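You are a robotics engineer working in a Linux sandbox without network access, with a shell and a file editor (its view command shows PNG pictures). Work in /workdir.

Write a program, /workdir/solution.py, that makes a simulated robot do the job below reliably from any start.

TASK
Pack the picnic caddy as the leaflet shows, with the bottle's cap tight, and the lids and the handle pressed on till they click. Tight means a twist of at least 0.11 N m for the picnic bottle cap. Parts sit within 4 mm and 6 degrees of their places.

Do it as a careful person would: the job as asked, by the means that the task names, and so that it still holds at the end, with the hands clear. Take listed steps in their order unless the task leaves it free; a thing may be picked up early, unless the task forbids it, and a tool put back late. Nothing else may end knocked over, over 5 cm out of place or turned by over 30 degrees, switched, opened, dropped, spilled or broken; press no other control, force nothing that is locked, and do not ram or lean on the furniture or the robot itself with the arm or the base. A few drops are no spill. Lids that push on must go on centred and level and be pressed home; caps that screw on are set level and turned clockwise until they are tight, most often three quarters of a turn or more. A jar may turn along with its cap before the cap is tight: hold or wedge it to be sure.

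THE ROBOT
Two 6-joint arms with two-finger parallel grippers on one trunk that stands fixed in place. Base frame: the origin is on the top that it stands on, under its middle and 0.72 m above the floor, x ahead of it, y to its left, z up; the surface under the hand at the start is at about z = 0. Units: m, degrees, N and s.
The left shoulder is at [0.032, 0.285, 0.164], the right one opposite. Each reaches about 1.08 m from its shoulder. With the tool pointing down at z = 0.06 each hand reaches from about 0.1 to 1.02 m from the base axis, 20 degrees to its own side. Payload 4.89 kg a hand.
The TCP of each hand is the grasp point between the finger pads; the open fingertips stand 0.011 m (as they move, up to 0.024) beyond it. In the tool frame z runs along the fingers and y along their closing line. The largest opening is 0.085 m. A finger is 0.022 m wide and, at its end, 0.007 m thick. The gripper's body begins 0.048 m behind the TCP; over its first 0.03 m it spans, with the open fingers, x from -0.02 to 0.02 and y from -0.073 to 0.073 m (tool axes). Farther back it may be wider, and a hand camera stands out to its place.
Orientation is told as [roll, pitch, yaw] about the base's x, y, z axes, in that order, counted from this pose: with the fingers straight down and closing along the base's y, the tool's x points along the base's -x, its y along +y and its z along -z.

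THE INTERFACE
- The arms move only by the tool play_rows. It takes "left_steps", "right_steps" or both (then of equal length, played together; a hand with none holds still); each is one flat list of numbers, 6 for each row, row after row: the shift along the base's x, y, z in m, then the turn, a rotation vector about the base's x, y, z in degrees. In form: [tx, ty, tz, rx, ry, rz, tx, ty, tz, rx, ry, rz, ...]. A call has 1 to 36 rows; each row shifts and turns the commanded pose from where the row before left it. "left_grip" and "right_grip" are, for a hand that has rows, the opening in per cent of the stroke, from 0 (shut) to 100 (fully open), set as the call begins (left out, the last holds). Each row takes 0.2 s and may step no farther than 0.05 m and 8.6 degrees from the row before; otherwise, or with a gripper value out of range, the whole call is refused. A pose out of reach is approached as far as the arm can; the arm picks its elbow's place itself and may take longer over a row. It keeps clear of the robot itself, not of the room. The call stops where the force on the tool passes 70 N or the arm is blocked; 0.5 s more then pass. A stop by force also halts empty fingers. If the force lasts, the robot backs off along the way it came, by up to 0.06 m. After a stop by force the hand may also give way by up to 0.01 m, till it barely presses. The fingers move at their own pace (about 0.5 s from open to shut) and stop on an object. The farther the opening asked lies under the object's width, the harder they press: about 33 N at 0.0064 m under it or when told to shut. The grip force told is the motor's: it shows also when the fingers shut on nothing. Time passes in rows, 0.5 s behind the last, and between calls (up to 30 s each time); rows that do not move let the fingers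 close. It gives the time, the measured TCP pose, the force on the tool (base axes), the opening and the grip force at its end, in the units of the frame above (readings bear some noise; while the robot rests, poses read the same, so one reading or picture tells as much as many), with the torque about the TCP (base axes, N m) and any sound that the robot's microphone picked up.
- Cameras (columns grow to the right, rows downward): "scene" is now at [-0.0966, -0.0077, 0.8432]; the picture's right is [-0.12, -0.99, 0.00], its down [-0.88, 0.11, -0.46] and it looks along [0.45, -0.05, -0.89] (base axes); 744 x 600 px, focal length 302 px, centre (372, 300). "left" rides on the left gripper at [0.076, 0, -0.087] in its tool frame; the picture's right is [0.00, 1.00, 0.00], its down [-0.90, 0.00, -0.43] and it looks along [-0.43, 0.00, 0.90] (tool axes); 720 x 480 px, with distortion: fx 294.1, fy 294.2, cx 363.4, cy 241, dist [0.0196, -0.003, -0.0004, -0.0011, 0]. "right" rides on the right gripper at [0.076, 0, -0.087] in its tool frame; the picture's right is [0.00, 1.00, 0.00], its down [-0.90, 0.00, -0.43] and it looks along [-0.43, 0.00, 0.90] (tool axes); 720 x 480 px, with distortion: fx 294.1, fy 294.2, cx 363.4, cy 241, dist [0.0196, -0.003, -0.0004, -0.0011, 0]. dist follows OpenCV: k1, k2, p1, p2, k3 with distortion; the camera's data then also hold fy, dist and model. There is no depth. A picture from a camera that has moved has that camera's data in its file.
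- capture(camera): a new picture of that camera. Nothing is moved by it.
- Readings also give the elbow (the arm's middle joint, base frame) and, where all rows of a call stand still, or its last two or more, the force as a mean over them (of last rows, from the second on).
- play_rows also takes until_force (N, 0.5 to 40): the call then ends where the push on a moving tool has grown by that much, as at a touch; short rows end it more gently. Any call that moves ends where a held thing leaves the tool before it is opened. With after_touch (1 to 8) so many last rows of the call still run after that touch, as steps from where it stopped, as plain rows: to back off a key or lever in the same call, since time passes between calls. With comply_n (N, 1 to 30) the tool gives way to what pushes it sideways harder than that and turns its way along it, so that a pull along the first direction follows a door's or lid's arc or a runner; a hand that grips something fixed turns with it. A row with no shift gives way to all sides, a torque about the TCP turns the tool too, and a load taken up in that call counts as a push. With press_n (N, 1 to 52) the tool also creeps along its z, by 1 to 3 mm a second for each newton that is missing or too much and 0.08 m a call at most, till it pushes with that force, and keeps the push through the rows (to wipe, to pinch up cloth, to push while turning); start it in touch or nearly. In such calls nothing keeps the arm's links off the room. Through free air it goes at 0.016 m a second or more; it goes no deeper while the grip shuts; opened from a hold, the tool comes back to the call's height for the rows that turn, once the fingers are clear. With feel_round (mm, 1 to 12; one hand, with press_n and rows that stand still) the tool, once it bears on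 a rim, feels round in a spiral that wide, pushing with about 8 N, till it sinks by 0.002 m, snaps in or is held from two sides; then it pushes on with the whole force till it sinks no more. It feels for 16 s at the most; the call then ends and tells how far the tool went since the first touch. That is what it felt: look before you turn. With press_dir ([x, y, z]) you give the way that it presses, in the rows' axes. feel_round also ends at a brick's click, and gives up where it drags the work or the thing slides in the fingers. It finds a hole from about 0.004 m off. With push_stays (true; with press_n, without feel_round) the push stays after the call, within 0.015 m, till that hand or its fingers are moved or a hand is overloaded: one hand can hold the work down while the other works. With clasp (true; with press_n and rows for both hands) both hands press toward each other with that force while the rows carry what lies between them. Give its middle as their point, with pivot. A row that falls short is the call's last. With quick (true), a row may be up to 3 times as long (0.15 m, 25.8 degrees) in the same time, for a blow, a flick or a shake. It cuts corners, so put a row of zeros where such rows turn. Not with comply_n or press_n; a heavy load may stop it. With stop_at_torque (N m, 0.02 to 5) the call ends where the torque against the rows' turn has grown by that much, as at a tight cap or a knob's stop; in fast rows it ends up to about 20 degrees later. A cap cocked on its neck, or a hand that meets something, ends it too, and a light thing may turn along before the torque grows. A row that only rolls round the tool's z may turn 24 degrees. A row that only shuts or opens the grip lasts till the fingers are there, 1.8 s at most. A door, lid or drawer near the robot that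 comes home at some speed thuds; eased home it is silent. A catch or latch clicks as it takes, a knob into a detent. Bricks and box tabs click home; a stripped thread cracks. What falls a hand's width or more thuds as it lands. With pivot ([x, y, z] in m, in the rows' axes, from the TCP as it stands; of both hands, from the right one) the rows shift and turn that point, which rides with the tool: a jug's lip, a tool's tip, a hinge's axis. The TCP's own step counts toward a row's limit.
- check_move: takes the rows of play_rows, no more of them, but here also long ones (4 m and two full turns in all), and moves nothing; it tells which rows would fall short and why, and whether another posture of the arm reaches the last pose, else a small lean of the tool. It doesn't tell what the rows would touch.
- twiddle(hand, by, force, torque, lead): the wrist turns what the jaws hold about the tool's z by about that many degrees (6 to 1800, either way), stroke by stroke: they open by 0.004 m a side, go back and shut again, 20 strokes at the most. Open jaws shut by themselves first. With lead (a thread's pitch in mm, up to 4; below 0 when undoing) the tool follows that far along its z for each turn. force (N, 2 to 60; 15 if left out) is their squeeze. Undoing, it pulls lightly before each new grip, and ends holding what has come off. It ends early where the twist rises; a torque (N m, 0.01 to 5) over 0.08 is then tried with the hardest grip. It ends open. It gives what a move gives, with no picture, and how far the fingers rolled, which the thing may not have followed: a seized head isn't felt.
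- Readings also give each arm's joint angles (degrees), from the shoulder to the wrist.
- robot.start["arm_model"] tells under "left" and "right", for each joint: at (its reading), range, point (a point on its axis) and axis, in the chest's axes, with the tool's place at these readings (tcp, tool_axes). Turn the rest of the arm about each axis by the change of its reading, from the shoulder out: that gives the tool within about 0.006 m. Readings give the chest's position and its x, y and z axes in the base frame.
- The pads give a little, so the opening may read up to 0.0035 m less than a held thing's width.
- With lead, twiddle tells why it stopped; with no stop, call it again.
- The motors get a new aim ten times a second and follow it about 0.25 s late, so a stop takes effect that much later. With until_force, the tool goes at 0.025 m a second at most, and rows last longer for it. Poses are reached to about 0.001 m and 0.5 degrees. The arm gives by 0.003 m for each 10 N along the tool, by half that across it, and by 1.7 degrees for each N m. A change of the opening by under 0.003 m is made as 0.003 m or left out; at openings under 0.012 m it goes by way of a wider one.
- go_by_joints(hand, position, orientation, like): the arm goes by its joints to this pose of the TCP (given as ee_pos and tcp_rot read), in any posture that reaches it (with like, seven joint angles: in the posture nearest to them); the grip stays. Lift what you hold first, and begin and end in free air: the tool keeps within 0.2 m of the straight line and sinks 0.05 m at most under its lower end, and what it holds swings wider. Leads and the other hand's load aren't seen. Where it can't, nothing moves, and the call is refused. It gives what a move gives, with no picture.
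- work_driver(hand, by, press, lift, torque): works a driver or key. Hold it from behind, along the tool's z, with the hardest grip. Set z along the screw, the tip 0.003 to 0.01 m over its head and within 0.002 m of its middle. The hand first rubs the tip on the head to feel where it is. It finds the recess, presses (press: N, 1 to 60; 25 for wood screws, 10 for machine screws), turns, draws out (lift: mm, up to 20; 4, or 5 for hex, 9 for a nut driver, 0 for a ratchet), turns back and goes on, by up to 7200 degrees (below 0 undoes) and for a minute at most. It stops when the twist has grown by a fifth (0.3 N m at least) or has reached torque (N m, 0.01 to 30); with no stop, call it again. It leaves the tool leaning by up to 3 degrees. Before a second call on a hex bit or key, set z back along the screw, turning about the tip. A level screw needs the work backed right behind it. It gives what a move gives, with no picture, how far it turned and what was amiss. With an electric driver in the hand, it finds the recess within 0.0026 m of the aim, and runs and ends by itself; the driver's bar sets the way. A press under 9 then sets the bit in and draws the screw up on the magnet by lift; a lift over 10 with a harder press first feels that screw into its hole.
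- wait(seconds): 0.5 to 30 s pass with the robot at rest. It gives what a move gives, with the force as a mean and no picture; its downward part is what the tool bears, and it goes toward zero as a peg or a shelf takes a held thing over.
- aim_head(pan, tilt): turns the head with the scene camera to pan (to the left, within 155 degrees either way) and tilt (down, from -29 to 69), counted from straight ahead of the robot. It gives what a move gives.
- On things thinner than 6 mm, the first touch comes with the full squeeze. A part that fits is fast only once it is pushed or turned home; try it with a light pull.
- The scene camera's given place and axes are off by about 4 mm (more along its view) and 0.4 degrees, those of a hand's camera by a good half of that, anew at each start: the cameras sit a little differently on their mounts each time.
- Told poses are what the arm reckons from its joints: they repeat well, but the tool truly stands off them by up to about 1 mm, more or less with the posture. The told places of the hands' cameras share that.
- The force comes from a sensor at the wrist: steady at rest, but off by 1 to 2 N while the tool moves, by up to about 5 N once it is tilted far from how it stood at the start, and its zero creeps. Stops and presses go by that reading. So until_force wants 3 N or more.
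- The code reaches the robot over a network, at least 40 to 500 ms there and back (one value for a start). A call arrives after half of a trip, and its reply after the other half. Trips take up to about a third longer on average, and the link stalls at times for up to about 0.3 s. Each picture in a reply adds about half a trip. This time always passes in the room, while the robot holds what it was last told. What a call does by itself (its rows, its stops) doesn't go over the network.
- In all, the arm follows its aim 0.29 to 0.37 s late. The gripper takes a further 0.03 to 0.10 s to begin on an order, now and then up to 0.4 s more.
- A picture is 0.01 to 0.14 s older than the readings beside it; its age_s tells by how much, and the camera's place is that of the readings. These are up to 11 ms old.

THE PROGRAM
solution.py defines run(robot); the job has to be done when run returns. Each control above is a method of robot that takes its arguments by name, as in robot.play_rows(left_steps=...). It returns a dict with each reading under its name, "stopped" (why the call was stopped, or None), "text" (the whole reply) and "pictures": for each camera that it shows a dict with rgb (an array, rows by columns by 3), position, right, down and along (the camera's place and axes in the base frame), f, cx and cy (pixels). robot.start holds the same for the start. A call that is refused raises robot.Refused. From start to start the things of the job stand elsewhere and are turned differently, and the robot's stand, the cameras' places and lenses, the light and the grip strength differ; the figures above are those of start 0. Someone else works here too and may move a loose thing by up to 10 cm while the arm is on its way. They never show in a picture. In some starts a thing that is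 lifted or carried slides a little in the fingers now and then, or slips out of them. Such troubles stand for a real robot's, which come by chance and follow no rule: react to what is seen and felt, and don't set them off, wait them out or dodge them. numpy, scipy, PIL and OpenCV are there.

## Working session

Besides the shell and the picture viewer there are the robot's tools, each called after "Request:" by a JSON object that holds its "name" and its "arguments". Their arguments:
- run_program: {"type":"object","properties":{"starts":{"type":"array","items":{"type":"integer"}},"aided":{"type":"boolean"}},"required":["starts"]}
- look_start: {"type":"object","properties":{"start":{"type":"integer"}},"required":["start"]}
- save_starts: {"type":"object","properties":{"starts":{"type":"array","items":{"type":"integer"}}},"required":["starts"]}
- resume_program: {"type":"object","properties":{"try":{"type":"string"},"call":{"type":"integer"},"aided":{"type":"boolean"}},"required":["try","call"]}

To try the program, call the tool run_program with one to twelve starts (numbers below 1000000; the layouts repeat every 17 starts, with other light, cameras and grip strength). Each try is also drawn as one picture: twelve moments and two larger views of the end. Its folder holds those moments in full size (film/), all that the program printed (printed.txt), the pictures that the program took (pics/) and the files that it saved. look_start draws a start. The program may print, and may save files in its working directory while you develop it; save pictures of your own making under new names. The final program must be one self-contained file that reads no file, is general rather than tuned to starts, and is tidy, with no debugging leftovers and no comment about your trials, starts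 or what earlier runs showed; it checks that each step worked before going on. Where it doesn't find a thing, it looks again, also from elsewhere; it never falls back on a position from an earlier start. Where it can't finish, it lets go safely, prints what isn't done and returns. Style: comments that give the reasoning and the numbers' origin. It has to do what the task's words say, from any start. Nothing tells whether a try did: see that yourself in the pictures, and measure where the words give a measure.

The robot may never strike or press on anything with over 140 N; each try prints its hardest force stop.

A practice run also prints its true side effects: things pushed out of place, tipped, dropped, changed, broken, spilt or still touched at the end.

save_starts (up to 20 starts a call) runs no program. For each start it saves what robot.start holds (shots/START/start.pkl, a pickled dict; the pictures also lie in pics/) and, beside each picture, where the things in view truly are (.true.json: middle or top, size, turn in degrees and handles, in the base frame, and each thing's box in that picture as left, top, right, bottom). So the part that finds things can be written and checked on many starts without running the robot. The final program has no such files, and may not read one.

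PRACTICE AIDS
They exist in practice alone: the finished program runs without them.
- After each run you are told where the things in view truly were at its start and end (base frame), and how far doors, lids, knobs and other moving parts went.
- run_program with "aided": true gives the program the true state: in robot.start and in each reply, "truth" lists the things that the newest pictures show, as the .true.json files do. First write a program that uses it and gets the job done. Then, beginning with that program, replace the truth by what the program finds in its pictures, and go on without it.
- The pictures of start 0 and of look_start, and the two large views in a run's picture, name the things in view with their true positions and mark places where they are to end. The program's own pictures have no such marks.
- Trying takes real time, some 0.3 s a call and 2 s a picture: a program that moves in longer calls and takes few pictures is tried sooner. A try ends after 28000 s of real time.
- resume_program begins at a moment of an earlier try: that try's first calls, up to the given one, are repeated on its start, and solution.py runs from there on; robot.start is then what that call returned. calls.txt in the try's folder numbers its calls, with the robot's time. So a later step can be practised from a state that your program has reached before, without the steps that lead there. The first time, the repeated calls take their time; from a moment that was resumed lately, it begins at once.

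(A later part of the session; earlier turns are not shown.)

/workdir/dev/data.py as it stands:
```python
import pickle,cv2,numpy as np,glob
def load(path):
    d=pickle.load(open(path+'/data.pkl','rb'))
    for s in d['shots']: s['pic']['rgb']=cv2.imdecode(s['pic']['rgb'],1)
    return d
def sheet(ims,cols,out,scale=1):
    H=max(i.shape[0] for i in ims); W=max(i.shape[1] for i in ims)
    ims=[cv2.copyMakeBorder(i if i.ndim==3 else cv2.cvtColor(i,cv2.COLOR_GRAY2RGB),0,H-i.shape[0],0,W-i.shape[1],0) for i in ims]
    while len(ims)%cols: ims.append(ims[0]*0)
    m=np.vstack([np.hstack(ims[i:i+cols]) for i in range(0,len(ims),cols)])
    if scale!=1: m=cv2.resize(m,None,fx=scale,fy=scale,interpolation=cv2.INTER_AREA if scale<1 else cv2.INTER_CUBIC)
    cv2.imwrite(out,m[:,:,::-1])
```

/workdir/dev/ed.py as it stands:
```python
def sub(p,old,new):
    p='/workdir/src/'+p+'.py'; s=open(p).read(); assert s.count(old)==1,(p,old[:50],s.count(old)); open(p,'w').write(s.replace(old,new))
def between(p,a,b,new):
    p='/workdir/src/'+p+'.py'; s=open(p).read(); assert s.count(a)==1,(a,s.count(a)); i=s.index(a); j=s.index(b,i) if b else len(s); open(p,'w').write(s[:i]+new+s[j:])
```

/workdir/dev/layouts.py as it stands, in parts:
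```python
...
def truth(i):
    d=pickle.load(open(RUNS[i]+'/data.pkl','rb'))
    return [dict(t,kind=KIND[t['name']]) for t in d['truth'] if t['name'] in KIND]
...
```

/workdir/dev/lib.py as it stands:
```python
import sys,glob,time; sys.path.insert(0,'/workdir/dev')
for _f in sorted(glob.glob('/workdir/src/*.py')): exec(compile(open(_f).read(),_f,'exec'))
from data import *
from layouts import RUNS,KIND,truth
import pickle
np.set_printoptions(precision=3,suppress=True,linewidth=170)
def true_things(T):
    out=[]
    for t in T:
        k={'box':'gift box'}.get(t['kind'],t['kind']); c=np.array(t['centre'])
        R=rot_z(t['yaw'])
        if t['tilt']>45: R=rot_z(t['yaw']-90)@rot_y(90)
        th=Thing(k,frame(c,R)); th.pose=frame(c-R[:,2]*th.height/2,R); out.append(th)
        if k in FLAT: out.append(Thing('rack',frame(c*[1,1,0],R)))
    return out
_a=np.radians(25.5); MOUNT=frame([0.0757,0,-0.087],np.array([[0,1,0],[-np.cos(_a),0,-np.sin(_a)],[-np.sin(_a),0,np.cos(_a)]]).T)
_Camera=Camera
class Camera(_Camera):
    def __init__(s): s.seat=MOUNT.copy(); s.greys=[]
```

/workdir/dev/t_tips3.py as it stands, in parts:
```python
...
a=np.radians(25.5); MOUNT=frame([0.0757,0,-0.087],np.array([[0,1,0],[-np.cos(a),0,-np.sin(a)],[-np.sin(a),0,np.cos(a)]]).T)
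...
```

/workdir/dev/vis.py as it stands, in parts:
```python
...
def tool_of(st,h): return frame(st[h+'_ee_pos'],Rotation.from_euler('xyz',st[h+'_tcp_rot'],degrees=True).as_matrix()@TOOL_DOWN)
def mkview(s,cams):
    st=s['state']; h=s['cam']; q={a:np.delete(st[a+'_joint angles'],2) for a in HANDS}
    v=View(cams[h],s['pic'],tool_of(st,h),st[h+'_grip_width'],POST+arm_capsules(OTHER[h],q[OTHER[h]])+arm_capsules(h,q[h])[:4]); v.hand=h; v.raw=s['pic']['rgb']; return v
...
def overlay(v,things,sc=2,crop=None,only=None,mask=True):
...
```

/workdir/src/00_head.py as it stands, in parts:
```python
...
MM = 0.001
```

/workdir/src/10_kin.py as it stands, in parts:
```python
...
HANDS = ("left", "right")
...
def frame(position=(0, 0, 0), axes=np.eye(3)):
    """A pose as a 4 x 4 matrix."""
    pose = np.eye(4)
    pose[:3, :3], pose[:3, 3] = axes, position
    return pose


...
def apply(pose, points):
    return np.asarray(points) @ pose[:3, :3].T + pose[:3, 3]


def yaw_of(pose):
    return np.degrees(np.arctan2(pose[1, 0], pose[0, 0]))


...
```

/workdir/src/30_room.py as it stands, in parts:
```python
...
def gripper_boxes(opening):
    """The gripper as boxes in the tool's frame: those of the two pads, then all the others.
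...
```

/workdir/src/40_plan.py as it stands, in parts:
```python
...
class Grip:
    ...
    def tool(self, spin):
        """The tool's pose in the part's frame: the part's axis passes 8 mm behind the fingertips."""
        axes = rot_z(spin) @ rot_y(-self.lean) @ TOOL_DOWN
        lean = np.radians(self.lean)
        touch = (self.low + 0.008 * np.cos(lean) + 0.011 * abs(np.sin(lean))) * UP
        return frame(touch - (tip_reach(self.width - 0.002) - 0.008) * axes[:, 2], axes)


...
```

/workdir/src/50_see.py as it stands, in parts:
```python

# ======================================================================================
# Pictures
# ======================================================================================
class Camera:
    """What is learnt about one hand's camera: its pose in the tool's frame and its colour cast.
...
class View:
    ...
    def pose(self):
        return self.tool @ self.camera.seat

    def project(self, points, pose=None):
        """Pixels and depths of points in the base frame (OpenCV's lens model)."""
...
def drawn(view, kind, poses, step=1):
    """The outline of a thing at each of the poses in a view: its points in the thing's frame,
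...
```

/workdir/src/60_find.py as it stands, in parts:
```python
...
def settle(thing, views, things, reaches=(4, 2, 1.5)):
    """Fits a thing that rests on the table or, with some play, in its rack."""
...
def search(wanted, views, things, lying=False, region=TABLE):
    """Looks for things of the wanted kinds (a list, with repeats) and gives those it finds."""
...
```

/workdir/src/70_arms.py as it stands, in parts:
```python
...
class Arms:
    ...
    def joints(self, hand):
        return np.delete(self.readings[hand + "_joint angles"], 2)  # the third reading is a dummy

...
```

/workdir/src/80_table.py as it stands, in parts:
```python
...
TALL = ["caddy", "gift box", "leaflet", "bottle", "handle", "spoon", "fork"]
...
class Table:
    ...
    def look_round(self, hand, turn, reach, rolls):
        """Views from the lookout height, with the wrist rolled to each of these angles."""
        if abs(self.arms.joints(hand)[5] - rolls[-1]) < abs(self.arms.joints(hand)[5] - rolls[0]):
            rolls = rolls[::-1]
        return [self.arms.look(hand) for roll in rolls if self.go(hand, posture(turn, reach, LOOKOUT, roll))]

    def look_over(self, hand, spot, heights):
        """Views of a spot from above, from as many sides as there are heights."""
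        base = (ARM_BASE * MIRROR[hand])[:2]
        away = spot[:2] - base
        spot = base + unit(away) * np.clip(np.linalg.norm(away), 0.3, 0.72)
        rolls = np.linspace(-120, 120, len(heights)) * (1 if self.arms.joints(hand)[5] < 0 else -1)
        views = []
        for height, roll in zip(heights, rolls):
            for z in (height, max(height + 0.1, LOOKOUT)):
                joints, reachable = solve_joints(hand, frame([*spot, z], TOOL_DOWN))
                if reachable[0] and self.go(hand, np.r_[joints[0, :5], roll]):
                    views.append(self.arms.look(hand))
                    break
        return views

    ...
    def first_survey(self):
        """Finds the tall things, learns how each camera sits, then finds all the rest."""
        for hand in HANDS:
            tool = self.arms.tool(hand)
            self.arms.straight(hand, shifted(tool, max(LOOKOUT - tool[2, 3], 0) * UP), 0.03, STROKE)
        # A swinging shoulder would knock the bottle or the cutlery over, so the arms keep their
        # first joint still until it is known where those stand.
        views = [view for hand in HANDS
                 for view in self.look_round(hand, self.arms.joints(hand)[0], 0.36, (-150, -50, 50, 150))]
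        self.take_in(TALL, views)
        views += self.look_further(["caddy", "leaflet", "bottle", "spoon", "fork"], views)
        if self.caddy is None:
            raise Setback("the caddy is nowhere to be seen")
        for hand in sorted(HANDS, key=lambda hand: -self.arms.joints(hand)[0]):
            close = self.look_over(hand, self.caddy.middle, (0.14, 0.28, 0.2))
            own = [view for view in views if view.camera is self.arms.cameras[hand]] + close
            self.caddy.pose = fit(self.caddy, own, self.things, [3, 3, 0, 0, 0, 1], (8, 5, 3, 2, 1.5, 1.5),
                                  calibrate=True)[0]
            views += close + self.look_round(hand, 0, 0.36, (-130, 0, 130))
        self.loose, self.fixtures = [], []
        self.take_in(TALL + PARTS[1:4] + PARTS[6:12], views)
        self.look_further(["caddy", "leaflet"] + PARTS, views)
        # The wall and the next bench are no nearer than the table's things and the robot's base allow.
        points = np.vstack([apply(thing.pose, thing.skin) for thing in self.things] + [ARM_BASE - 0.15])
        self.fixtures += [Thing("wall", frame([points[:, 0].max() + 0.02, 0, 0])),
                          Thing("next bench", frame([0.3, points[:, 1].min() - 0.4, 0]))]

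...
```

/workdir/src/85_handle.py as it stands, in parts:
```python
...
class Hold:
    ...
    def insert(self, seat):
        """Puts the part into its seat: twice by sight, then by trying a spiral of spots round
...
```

```bash
cd /workdir && cat > /tmp/seat.py <<'E'
import sys; sys.path.insert(0,'/workdir/dev')
from vis import *
import lib
np.set_printoptions(precision=2,suppress=True,linewidth=170)
def six(A): d=np.linalg.inv(MOUNT)@A; return np.r_[d[:3,3]*1000,Rotation.from_matrix(d[:3,:3]).as_rotvec(degrees=True)]
for r in sorted(glob.glob('/workdir/runs/020*')+glob.glob('/workdir/runs/023_start38')+glob.glob('/workdir/runs/023_start46')):
    D=pickle.load(open(r+'/data.pkl','rb'))['shots']; S=pickle.load(open(r+'/state18.pkl','rb'))
    for h in HANDS:
        told=np.array([six(lib._Camera(s['pic'],tool_of(s['state'],h)).seat) for s in D if s['cam']==h][:4])
        print(r[-10:],h[0],'cal',six(S['seats'][h]),'told mean',told.mean(0),'sd',told.std(0)[[0,1,3,4]])
E
OMP_NUM_THREADS=1 python /tmp/seat.py
```

```text
020_start0 l cal [-0.86  1.17  0.19 -0.    0.14 -0.14] told mean [ 0.05 -0.16  0.06  0.03  0.03 -0.07] sd [0.72 0.74 0.03 0.05]
020_start0 r cal [ 0.22 -0.22  0.41 -0.13 -0.03 -0.26] told mean [-0.16  0.04  0.05  0.04  0.05 -0.1 ] sd [0.36 0.21 0.03 0.03]
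20_start13 l cal [-0.82  2.27 -1.77 -0.09  0.02 -0.14] told mean [ 0.03  0.04  0.24  0.05 -0.01  0.05] sd [0.75 0.72 0.03 0.05]
20_start13 r cal [ 0.55  0.53 -1.7  -0.22 -0.1   0.08] told mean [ 0.05 -0.18 -0.08  0.01 -0.04  0.04] sd [0.15 0.22 0.05 0.05]
20_start14 l cal [-1.   -1.25  1.64  0.06  0.24 -0.28] told mean [-0.05 -0.31  0.16  0.04  0.01  0.01] sd [0.85 0.64 0.07 0.05]
20_start14 r cal [-1.81  0.69  3.52 -0.12  0.06 -0.14] told mean [-0.    0.16 -0.12  0.03 -0.02  0.01] sd [0.39 0.24 0.07 0.06]
020_start7 l cal [ 0.41 -1.53 -0.43  0.06  0.04 -0.13] told mean [ 0.3   0.08  0.26  0.02 -0.03 -0.01] sd [1.18 0.99 0.08 0.06]
020_start7 r cal [-0.88  0.58  1.63 -0.03 -0.01 -0.06] told mean [ 0.02  0.09 -0.28  0.01  0.   -0.01] sd [0.4  0.42 0.09 0.04]
23_start38 l cal [ 2.53  3.13 -3.32  0.07 -0.25  0.23] told mean [-0.17 -0.22  0.29  0.   -0.01  0.07] sd [1.08 0.81 0.03 0.03]
23_start38 r cal [-0.55 -0.34 -6.75 -0.17 -0.06  0.05] told mean [-0.12  0.17 -0.19  0.01 -0.    0.07] sd [0.08 0.18 0.04 0.04]
23_start46 l cal [ 0.89  1.19  0.9   0.1   0.15 -0.13] told mean [ 0.13 -0.06  0.26  0.01  0.01 -0.04] sd [0.7  0.76 0.04 0.04]
23_start46 r cal [ 1.74 -0.91 -2.73  0.13 -0.13  0.02] told mean [-0.04  0.06 -0.05  0.    0.02  0.  ] sd [0.27 0.26 0.03 0.03]
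```

```bash
cd /workdir && cat dev/t_tips3.py | head -40; cat > /tmp/f.py <<'E'
import sys; sys.path.insert(0,'/workdir/dev')
from vis import *
ims=[]
for r in ('023_start38','020_start7'):
  D=pickle.load(open(f'/workdir/runs/{r}/data.pkl','rb'))['shots'][:8]; S=pickle.load(open(f'/workdir/runs/{r}/state18.pkl','rb'))
  for s in D: s['pic']['rgb']=cv2.imdecode(s['pic']['rgb'],1)
  for h in HANDS:
    cams={x:Camera() for x in HANDS}; V=[mkview(s,cams) for s in D if s['cam']==h]; im=np.clip(np.median([v.rgb for v in V],0)*150,0,255).astype(np.uint8)
    for seat,col in ((MOUNT,(255,0,0)),(S['seats'][h],(0,255,0))):
        cams[h].seat=seat; v=V[0]
        for box in gripper_boxes(0.085)[0]:
            px=v.project(apply(v.tool,list(itertools.product(*box))))[0]; cv2.polylines(im,[cv2.convexHull(px.astype(np.int32))],True,col,1)
    ims.append(im[180:])
sheet(ims,2,'/tmp/a.png')
E
OMP_NUM_THREADS=1 python /tmp/f.py
```

```text
from t_tips2 import *
a=np.radians(25.5); MOUNT=frame([0.0757,0,-0.087],np.array([[0,1,0],[-np.cos(a),0,-np.sin(a)],[-np.sin(a),0,np.cos(a)]]).T)
R=[];DD=[];CAL={}
for r in ('016_start15','019_start2','019_start3','019_start6','019_start7'):
    d=load('/workdir/runs/'+r)['shots']; first=[s for s in d if 'things' in s][0]; things=[Thing(*t) for t in first['things']]; C=[t for t in things if t.kind=='caddy'][0]
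    for h in HANDS:
        cams={x:Camera() for x in HANDS}; S=[s for s in d if s['cam']==h and not s['tag']]; V=[mkview(s,cams) for s in S]
        for v,s in zip(V,S): v.tool=tool_of(s['state'],h); v.told=v.tool@MOUNT
        if len(V)<8: print(r,h,len(V)); continue
        c,f,grey=calib(V[:4],V[0].tool,G); c2=calib(V[4:8],V[4].tool,G)[0]
        P=C.pose
        for _ in range(2): C.pose,sh,n=fit(C,V[:7],things,[3,3,0,0,0,1],(8,5,3,2,1.5,1.5),calibrate=True)
        se=cams[h].seat; s=np.r_[se[:3,3]*1000,Rotation.from_matrix(se[:3,:3]).as_rotvec(degrees=True)]
        cams[h].seat=nudge(c); P2,sh2,n=fit(C,V[:7],things,[3,3,1,0,0,1],(8,5,3,2,1.5,1.5)); CAL[r,h]=(c,s)
        rr=resid(V[0],grey,V[0].tool,c,G); R.append(rr); DD.append(c-s)
        print(r[4:],h[0],c.round(2),'rep',(c2-c).round(2),'vs caddy',(c-s).round(2),f'{sh:.2f} {sh2:.2f} z {P2[2,3]*1000:.1f}')
print(np.mean(R,0),np.std(R,0)); print(np.mean(DD,0),np.std(DD,0)); pickle.dump(CAL,open('/tmp/cal.pkl','wb'))
```

View /tmp/a.png

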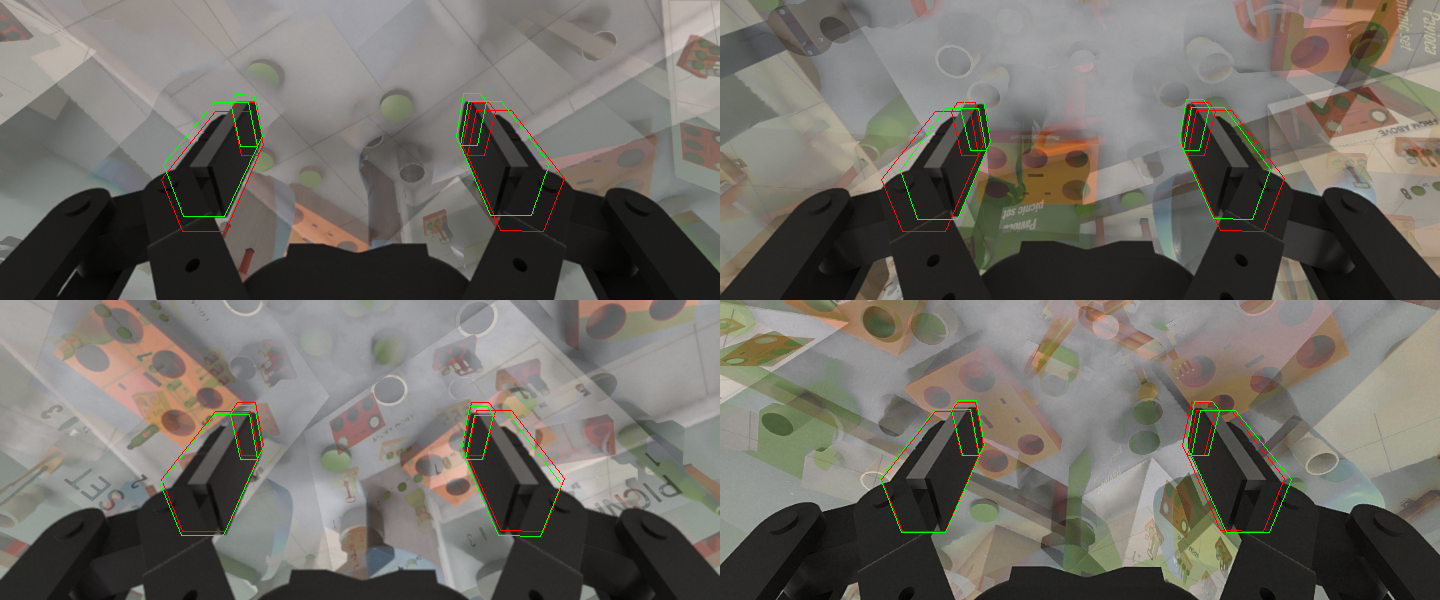

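```bash
cd /workdir && cat > /tmp/f.py <<'E'
import sys; sys.path.insert(0,'/workdir/dev')
from vis import *
from scipy.optimize import least_squares
np.set_printoptions(precision=2,suppress=True,linewidth=170)
R=[]
for r in sorted(glob.glob('/workdir/runs/020*')+glob.glob('/workdir/runs/023_start38')+glob.glob('/workdir/runs/023_start46')):
  D=pickle.load(open(f'{r}/data.pkl','rb'))['shots'][:8]; S=pickle.load(open(f'{r}/state18.pkl','rb'))
  for s in D: s['pic']['rgb']=cv2.imdecode(s['pic']['rgb'],1)
  for h in HANDS:
    cams={x:Camera() for x in HANDS}; V=[mkview(s,cams) for s in D if s['cam']==h]; v=V[0]
    g=np.max([w.rgb.mean(2) for w in V],0); g=cv2.GaussianBlur(g,(0,0),1.0); out=[]
    for th in (0.6,):
      dark=np.argwhere(g<th)[:,::-1]
      for side in (-1,1):
        e=v.project(apply(v.tool,[-0.011,side*0.0425,0.008]))[0]; near=dark[np.linalg.norm(dark-e,axis=1)<30]
        k=near@[-side,-1]; out.append(near[k>=k.max()-2].mean(0))
    R.append((v,S['seats'][h],np.array(out))); print(r[-8:],h[0],np.array(out).ravel(),'finger level %.2f'%g[120+180,255-5],D[0]['state'][h+'_grip_width'])
    v.cache={}; v.rgb=None
def pts(p): return np.array([[p[0],-p[1],p[2]],[p[0],p[1],p[2]]])*MM
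p=least_squares(lambda p:np.concatenate([(v.project(apply(v.tool,pts([-11,*p])),v.tool@s)[0]-o).ravel() for v,s,o in R]),[42.5,8]).x; print(p)
for v,s,o in R:
    c=least_squares(lambda c:(v.project(apply(v.tool,pts([-11,*p])),v.tool@MOUNT@frame(c*MM))[0]-o).ravel(),np.zeros(3)).x
    print(c,c-(np.linalg.inv(MOUNT)@s)[:3,3]*1000)
E
OMP_NUM_THREADS=1 python /tmp/f.py
```

```text
0_start0 l [258.   302.29 470.   302.4 ] finger level 0.34 0.0851
0_start0 r [258.12 302.25 468.67 301.67] finger level 0.31 0.0851
_start13 l [261.89 302.11 468.43 302.  ] finger level 0.34 0.0853
_start13 r [259.33 301.67 466.67 301.67] finger level 0.28 0.0853
_start14 l [255.33 302.67 472.67 302.67] finger level 0.31 0.0853
_start14 r [259.33 301.67 476.4  303.8 ] finger level 0.31 0.0853
0_start7 l [256.75 302.   469.4  301.8 ] finger level 0.33 0.0853
0_start7 r [257.83 302.17 471.67 302.67] finger level 0.33 0.0853
_start38 l [258.   302.29 462.25 302.12] finger level 0.30 0.0853
_start38 r [265.88 302.25 464.25 302.12] finger level 0.31 0.0853
_start46 l [255.57 303.   468.67 301.67] finger level 0.38 0.0853
_start46 r [257.6  301.8  464.67 301.67] finger level 0.32 0.0853
[49.88 26.16]
[-0.35  0.67  0.63] [ 0.51 -0.5   0.44]
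[-0.06  0.65 -0.32] [-0.29  0.87 -0.74]
[-0.91  0.05 -3.02] [-0.09 -2.23 -1.24]
[ 0.13  0.35 -2.48] [-0.43 -0.19 -0.77]
[-0.34  1.23  4.02] [0.66 2.48 2.38]
[-2.11  1.17  3.87] [-0.3   0.47  0.35]
[0.09 0.97 1.05] [-0.32  2.49  1.49]
[-0.69  0.88  1.82] [0.18 0.3  0.19]
[ 1.53 -0.36 -4.62] [-1.   -3.49 -1.3 ]
[-0.89 -1.23 -8.85] [-0.34 -0.9  -2.1 ]
[0.53 0.82 1.34] [-0.36 -0.37  0.44]
[ 1.02  0.27 -2.67] [-0.72  1.19  0.07]
```

```bash
cd /workdir && sed -i 's/\[-0.011,side/[0.011,side/; s/\[-11,/[11,/g' /tmp/f.py && OMP_NUM_THREADS=1 python /tmp/f.py | tail -13
```

```text
[41.08  5.51]
[-0.22  0.8   0.34] [ 0.64 -0.37  0.15]
[-0.06  0.37 -0.53] [-0.28  0.59 -0.94]
[-0.75  2.74 -1.38] [0.07 0.46 0.39]
[ 0.    1.16 -1.91] [-0.55  0.63 -0.2 ]
[-0.31 -1.47  1.96] [ 0.68 -0.22  0.31]
[-1.92  0.88  2.9 ] [-0.11  0.18 -0.61]
[ 0.21 -1.83 -0.44] [-0.19 -0.3  -0.01]
[-0.68  0.5   1.46] [ 0.19 -0.09 -0.17]
[ 1.39  2.03 -2.9 ] [-1.14 -1.1   0.42]
[-0.78  0.56 -6.86] [-0.22  0.9  -0.11]
[0.53 0.76 1.23] [-0.37 -0.43  0.33]
[ 0.89 -0.56 -2.29] [-0.85  0.36  0.45]
```

```bash
cd /workdir && cat > /tmp/e.py <<'E'
import sys; sys.path.insert(0,'/workdir/dev')
from ed import *
sub('50_see','''

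# ======================================================================================
# Laying a thing''','''

def place_camera_by_fingers(views):
    """A first measure, good to about 1 mm, of where the camera of these views sits on its hand:
    the open fingers are all that stays dark in every one of them."""
    view = views[0]
    brightest = cv2.GaussianBlur(np.max([each.rgb.mean(2) for each in views], axis=0), (0, 0), 1.0)
    dark = np.argwhere(brightest < 0.6)[:, ::-1]  # the fingers read 0.3 and the table 1
    corners = apply(view.tool, [[0.011, -0.041, 0.0055], [0.011, 0.041, 0.0055]])  # the pads' rounded ones
    expected, found = view.project(corners)[0], []
    for pixel, inward in zip(expected, (1, -1)):
        near = dark[np.linalg.norm(dark - pixel, axis=1) < 30]
        if len(near) == 0:
            return
        reach = near @ [inward, -1]
        found.append(near[reach >= reach.max() - 2].mean(0))
    slopes = [(view.project(corners, view.pose @ frame(MM * axis))[0] - expected).ravel() for axis in np.eye(3)]
    shift = np.linalg.lstsq(np.transpose(slopes), (found - expected).ravel(), rcond=None)[0]
    if np.linalg.norm(shift) < 12:  # mm; more than that is no fault of the mount
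        view.camera.seat = view.camera.seat @ frame(MM * shift)


# ======================================================================================
# Laying a thing''')
sub('80_table','''        views = [view for hand in HANDS
                 for view in self.look_round(hand, self.arms.joints(hand)[0], 0.36, (-150, -50, 50, 150))]
''','''        views = []
        for hand in HANDS:
            own = self.look_round(hand, self.arms.joints(hand)[0], 0.36, (-150, -50, 50, 150))
            if own:
                place_camera_by_fingers(own)
            views += own
''')
E
python /tmp/e.py; cat > dev/t_first.py <<'E'
from vis import *
import resource,lib
for r in sum((sorted(glob.glob('/workdir/runs/'+a)) for a in sys.argv[1:]),[]):
    D=pickle.load(open(f'{r}/data.pkl','rb'))['shots'][:8]; T=true_things(truth(int(r.split('start')[1])%17)); O=[]
    lib.DEBUG=lambda o:O.extend(o)
    for s in D: s['pic']['rgb']=cv2.imdecode(s['pic']['rgb'],1)
    cams={h:lib._Camera([s for s in D if s['cam']==h][0]['pic'],tool_of([s for s in D if s['cam']==h][0]['state'],h)) for h in HANDS}
    V=[mkview(s,cams) for s in D]
    for h in HANDS: place_camera_by_fingers([v for v in V if v.hand==h])
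    F=search(TALL,V,[]); out=''
    for k in TALL:
        ok=lambda t:any(u.kind==k and np.linalg.norm(u.middle-t.middle)<0.02 for u in T)
        out+=f" {k[:4]} {100*max([s for s,t in O if t.kind==k and ok(t)]+[0]):.0f}/{100*max([s for s,t in O if t.kind==k and not ok(t)]+[0]):.0f}"
    print(r[-11:],out,resource.getrusage(0).ru_maxrss//1024,'MB',flush=True)
sheet([overlay(v,F,1) for v in V],3,'/tmp/a.png',0.75)
E
cd dev; export OMP_NUM_THREADS=1; python t_first.py '020*' > /tmp/p0 & python t_first.py '019*' '023*46' '023*38'; wait; cat /tmp/p0
```

```text
/019_start2  cadd 59/17 gift 0/22 leaf 35/25 bott 48/19 hand 50/32 spoo 46/0 fork 47/28 214 MB
/019_start3  cadd 62/20 gift 0/37 leaf 42/31 bott 47/10 hand 50/25 spoo 40/14 fork 43/9 247 MB
/019_start6  cadd 55/23 gift 0/11 leaf 41/33 bott 46/20 hand 58/30 spoo 52/0 fork 49/23 251 MB
/019_start7  cadd 60/21 gift 53/42 leaf 37/29 bott 67/0 hand 61/32 spoo 58/0 fork 46/12 267 MB
023_start46  cadd 50/19 gift 0/20 leaf 33/16 bott 46/19 hand 37/16 spoo 33/19 fork 0/23 267 MB
023_start38  cadd 68/20 gift 0/5 leaf 0/9 bott 40/27 hand 55/23 spoo 46/0 fork 0/25 267 MB
/020_start0  cadd 62/19 gift 44/33 leaf 40/32 bott 52/17 hand 66/34 spoo 51/6 fork 52/11 217 MB
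020_start13  cadd 65/19 gift 40/15 leaf 37/36 bott 0/14 hand 51/29 spoo 38/16 fork 43/17 246 MB
020_start14  cadd 52/18 gift 42/32 leaf 31/0 bott 49/19 hand 64/33 spoo 54/10 fork 45/0 280 MB
/020_start7  cadd 65/21 gift 52/42 leaf 37/28 bott 65/0 hand 63/33 spoo 55/0 fork 44/13 280 MB
```

```bash
cd /workdir/dev && cat > /tmp/g.py <<'E'
import sys; sys.path.insert(0,'/workdir/dev')
from vis import *
import lib
for r in sorted(glob.glob('/workdir/runs/019*/state18.pkl')+glob.glob('/workdir/runs/02*/state18.pkl')):
    S=pickle.load(open(r,'rb')); T=true_things(truth(int(r.split('start')[1].split('/')[0])%17))
    print(r[14:-12],[(k,(P[:2,3]*1000).round(),round(yaw_of(P)),[((u.pose[:2,3]*1000).round(),round(yaw_of(u.pose))) for u in T if u.kind==k]) for k,P in S['loose'] if k in('gift box','leaflet')])
ims=[]
for r,idx in (('019_start2',range(4,8)),('023_start38',range(4,8))):
    D=pickle.load(open(f'/workdir/runs/{r}/data.pkl','rb'))['shots']; S=pickle.load(open(f'/workdir/runs/{r}/state18.pkl','rb')); T=true_things(truth(int(r.split('start')[1])%17))
    cams={h:Camera() for h in HANDS}
    for h in HANDS: cams[h].seat=S['seats'][h]
    G=[t for t in T if t.kind=='gift box']; V=[]
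    for s in D[:20]:
        s['pic']['rgb']=cv2.imdecode(s['pic']['rgb'],1); v=mkview(s,cams); V.append((drawn(v,'gift box',G[0].pose[None])[3].sum(),v))
    V.sort(key=lambda a:-a[0]); print(r,[a[0] for a in V[:6]],settle(G[0],[a[1] for a in V],T,(8,3,2,1.5))[1:])
    ims+=[overlay(a[1],T,1,only=G) for a in V[:2]]
sheet(ims,2,'/tmp/a.png')
E
OMP_NUM_THREADS=1 python /tmp/g.py | sed 's/array//g'
```

```text
019_start2 [('gift box', ([ 712., -552.]), -86, [(([ 710., -550.]), -86)]), ('leaflet', ([674., 257.]), -91, [(([670., 256.]), -91)])]
019_start3 [('gift box', ([ 712., -599.]), -86, [(([ 710., -600.]), -86)]), ('leaflet', ([671., 214.]), -92, [(([668., 211.]), -92)])]
019_start6 [('gift box', ([ 710., -500.]), -86, [(([ 710., -500.]), -86)]), ('leaflet', ([668., 320.]), -92, [(([666., 318.]), -92)])]
019_start7 [('gift box', ([ 708., -501.]), -86, [(([ 710., -500.]), -86)]), ('leaflet', ([680., 252.]), -94, [(([679., 253.]), -94)])]
020_start0 [('gift box', ([ 711., -549.]), -86, [(([ 710., -550.]), -86)]), ('leaflet', ([676., 124.]), -97, [(([675., 122.]), -97)])]
020_start13 [('gift box', ([ 660., -550.]), -86, [(([ 660., -550.]), -86)]), ('leaflet', ([624., 244.]), -86, [(([622., 244.]), -86)])]
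020_start14 [('gift box', ([ 710., -699.]), -86, [(([ 710., -700.]), -86)]), ('leaflet', ([680.,  89.]), -91, [(([679.,  87.]), -91)])]
020_start7 [('gift box', ([ 709., -501.]), -86, [(([ 710., -500.]), -86)]), ('leaflet', ([681., 253.]), -94, [(([679., 253.]), -94)])]
023_start38 [('gift box', ([ 711., -300.]), -86, [(([ 710., -300.]), -86)]), ('leaflet', ([666., 386.]), -86, [(([664., 384.]), -86)])]
023_start46 [('gift box', ([ 710., -701.]), -86, []), ('leaflet', ([674.,  72.]), -81, [(([671.,  72.]), -81)])]
019_start2 [np.int64(70), np.int64(60), np.int64(49), np.int64(44), np.int64(30), np.int64(7)] (np.float64(0.7634152438809153), 258)
023_start38 [np.int64(109), np.int64(89), np.int64(73), np.int64(68), np.int64(62), np.int64(52)] (np.float64(0.6642840230509671), 724)
```

View /tmp/a.png

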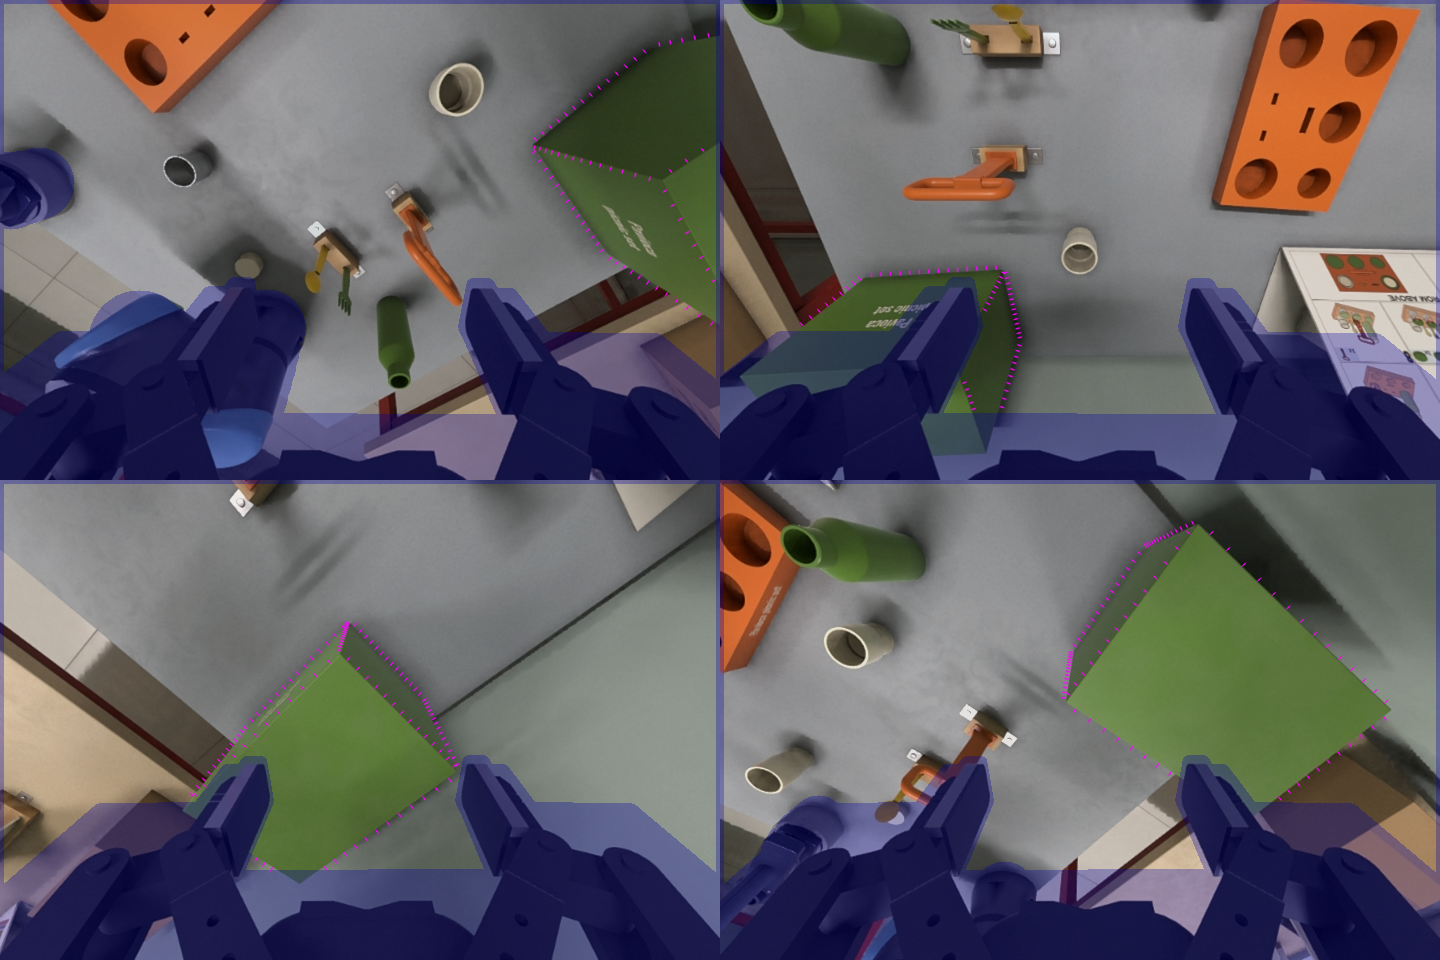

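```bash
cd /workdir && grep -l "left the tool" runs/*/log.txt; for f in $(grep -l "left the tool" runs/*/log.txt); do grep -v "off \[" $f | grep -B4 -A1 "left the tool" | sed 's/  */ /g; s/T=\[[^]]*\]//' | cut -c1-230 | head -14; done; ./sm 019 | cut -c1-900; ./sm 020 | cut -c1-1100
```

```text
runs/014_start15/log.txt
runs/019_start3/log.txt
 fit small tub d=[0.1 0.07 0. ] r=[0. 0. 0.] share=0.69 n=70 err=[-1.3 -1.1 0. ]
#182 t=396 play_ l n=9 {'until_force': 6, 'left_grip': 75.294} p=[538.4 342.3 58.7] F=[-0.9 0.4 0.4]  w=64.4/0 
#183 t=397 play_ l n=2 {'left_grip': 40.0} p=[538.4 342.2 58.8] F=[-0.5 0.5 0.7]  w=41.6/28 
#184 t=400 play_ l n=8 p=[538.2 341.9 114.1] F=[-0.4 0.2 -0.6]  w=41.6/28 
#185 t=404 play_ l n=21 p=[ 430.4 -107.4 151.8] F=[-0.6 0.2 -0.1]  w=33.7/0 STOP stopped in row 16 (left hand): the held thing left the tool; {'heard': 'thud'} 
#353 t=648 play_ r n=2 p=[239.3 -4.3 197.3] F=[ 0.3 0. -0.1]  w=52.8/0 
#354 t=650 play_ r n=2 p=[238.6 -4.1 195.5] F=[ 1.1 -0.5 3.6]  w=53.2/1 
#355 t=652 play_ r n=2 {'right_grip': 38.824} p=[239.7 -3. 201.4] F=[ 2.2 -1.6 18.4]  w=30.4/3 
 rolls -165.0 165.0 9.9
#356 t=655 play_ r n=26 {'press_n': 20, 'press_dir': [0, 0, -1], 'stop_at_torque': 0.17} p=[240.9 -4.4 201.5] F=[0.4 0.6 0. ]  w=33.6/0 STOP stopped in row 8 (right hand): the held thing left the tool; 
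 cap turned 377.59999999999997 sank -14.012260929747722 stopped in row 8 (right hand): the held thing left the tool; the commanded pose is now the measured one [-0.06, 0.04, -0.02]
#357 capture right shot38
-- runs/019_start2
bottle <r0> z0;cap <l0> z0;tighten the cap <r0> turned 724 sank -6.0 T-0.01];beaker <l0> z0;beaker <r0> z0;spoon <r0> z30 z0;fork <r0> z30 z30 FEEL z0;small tub <r0> z0;medium tub <l0> z0;large tub <l0> z0;small lid <l0> z10 z10 FEEL (snap@10) z0;medium lid <r0> z1 (snap@25);large lid <r0> !!the large tub is not where it was;large tub !!there is no way to carry the large lid to its place;large tub !!there is no way to carry the large lid to its place;large tub !!there is no way to carry the large lid to its place;large tub !!there is no way to carry the large lid to its place
-- runs/019_start3
bottle <r0> z0;cap <r0> z0;tighten the cap <r0> LEFT turned 377 sank -14. T-0.02];beaker <l0> z0;beaker <r20> !!the beaker is not where it was;beaker <r0> z0;spoon <r0> z0;fork <r0> z0;small tub <r0> z0;medium tub <l0> z0;large tub <l0> z0;small lid <l0> z1 (snap@25);medium lid <r0> z1 (snap@15);large lid <r0> !!the large tub is not where it was;large tub !!there is no way to carry the large lid to its place;large tub !!there is no way to carry the large lid to its place;large tub !!there is no way to carry the large lid to its place;large tub !!there is no way to carry the large lid to its place
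-- runs/019_start6
bottle <r0> z0;cap <r0> z0;tighten the cap <r0> turned 739 sank -11. T0.01];beaker <r0> z0;beaker <l0> z0;spoon <r0> z0;fork <r0> z0;small tub <r0> z0;medium tub <r0> z0;large tub <l0> z1;small lid <l0> z1 (snap@15);medium lid <l0> z10 z10 FEEL (snap@10) z0;large lid <l0> z1 (snap@25);handle <r10> z3 (snap@25)
-- runs/019_start7
bottle <r0> z0;cap <r0> z13 z12 FEEL z12 z12 FEEL z12 z12 FEEL z0;tighten the cap <r0> turned 749 sank -11. T0.02];beaker <l0> z0;beaker <r0> z1;spoon <r0> z1;fork <r0> z0;small tub <l0> z0;medium tub <l0> z1;large tub <r0> z1;small lid <l0> z-1 (snap@25);medium lid <r0> z1 (snap@25);large lid <r0> z1 (snap@25);handle <r10> z29 z30 FEEL z29 z29 FEEL z29 z29 FEEL z29 !!the handle does not go into its place;handle z29 z30 FEEL z29 z29 FEEL z29 z30 FEEL z29 !!the handle does not go into its place;handle z29 z29 FEEL z29 z31 FEEL z29 z28 FEEL z29 !!the handle does not go into its place;handle z36 z30 FEEL z29 z24 FEEL z29 z29 FEEL z29 !!the handle does not go into its place
-- runs/020_start0
bottle <l0> z0;cap <r0> LEANT LEANT LEANT z0;tighten the cap <l0> turned -212 sank 1.96 Treach !!the cap is not tight yet;tighten the cap <l0> turned -244 sank 1.97 Treach !!the cap is not tight yet;tighten the cap <l0> turned -84 sank 0.51 Treach !!the cap is not tight yet;tighten the cap <l0> turned -176 sank 0.83 Tone;beaker <r0> z0;beaker <r0> z1;spoon <r0> z1;fork <r0> z1;small tub <l0> z0;medium tub <r0> z-2;large tub <r0> z0;small lid <l15> z9 z10 z10 z10 z10 z1 (snap, hardest press of base, trunk or arm so far@25);medium lid <l0> z10 z1 (snap, hardest press of base, trunk or arm so far@35);large lid <r15> z14 z10 z1 (snap, hardest press of base, trunk or arm so far@15);handle <r10> z2 (snap, hardest press of base, trunk or arm so far@15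)
-- runs/020_start13
bottle <r45> LEANT LEANT LEANT z4;cap <r0> LEANT LEANT LEANT z0;tighten the cap <r0> turned 180 sank 1.62 TNone turned 503 sank 3.62 TNone turned 774 sank 6.02 Tone;beaker <l0> z0;beaker <r0> z0;spoon <l0> z0;fork <l0> z0;small tub <r0> z0;medium tub <l0> z0;large tub <l20> z0;small lid <l15> z10 z2 (snap, hardest press of base, trunk or arm so far@25);medium lid <l0> z1 (snap, hardest press of base, trunk or arm so far@15);large lid <r0> z1 (snap, hardest press of base, trunk or arm so far@25);handle <r10> z2 (snap, hardest press of base, trunk or arm so far@25)
-- runs/020_start14
bottle <r0> z0;cap <r-15> !!the cap is not where it was;cap <r-45> <r-45> !!there is no way to take the cap;cap <r-45> !!the right arm was stopped on its way: out of reach;cap !!the bottle is not where it was;bottle !!cannot find the bottle;bottle !!cannot find the bottle;bottle !!cannot find the bottle;bottle !!cannot find the bottle
-- runs/020_start7
bottle <r0> z1;cap <r0> z1;tighten the cap <r0> turned 233 sank 2.02 TNone turned 563 sank 4.22 TNone turned 721 sank 5.92 Tone;beaker <l0> z0;beaker <r0> z0;spoon <r0> z0;fork <r0> z0;small tub <l0> z0;medium tub <l0> z0;large tub <r0> !!the large tub is not where it was;large tub <r0> z0;small lid <l0> z1 (snap@25);medium lid <r0> z10 z10 z10 z10 z10 z2 (snap@25);large lid <r0> z10 z9 z10 z3 (snap@25);handle <r10> z3 (snap@25)
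```

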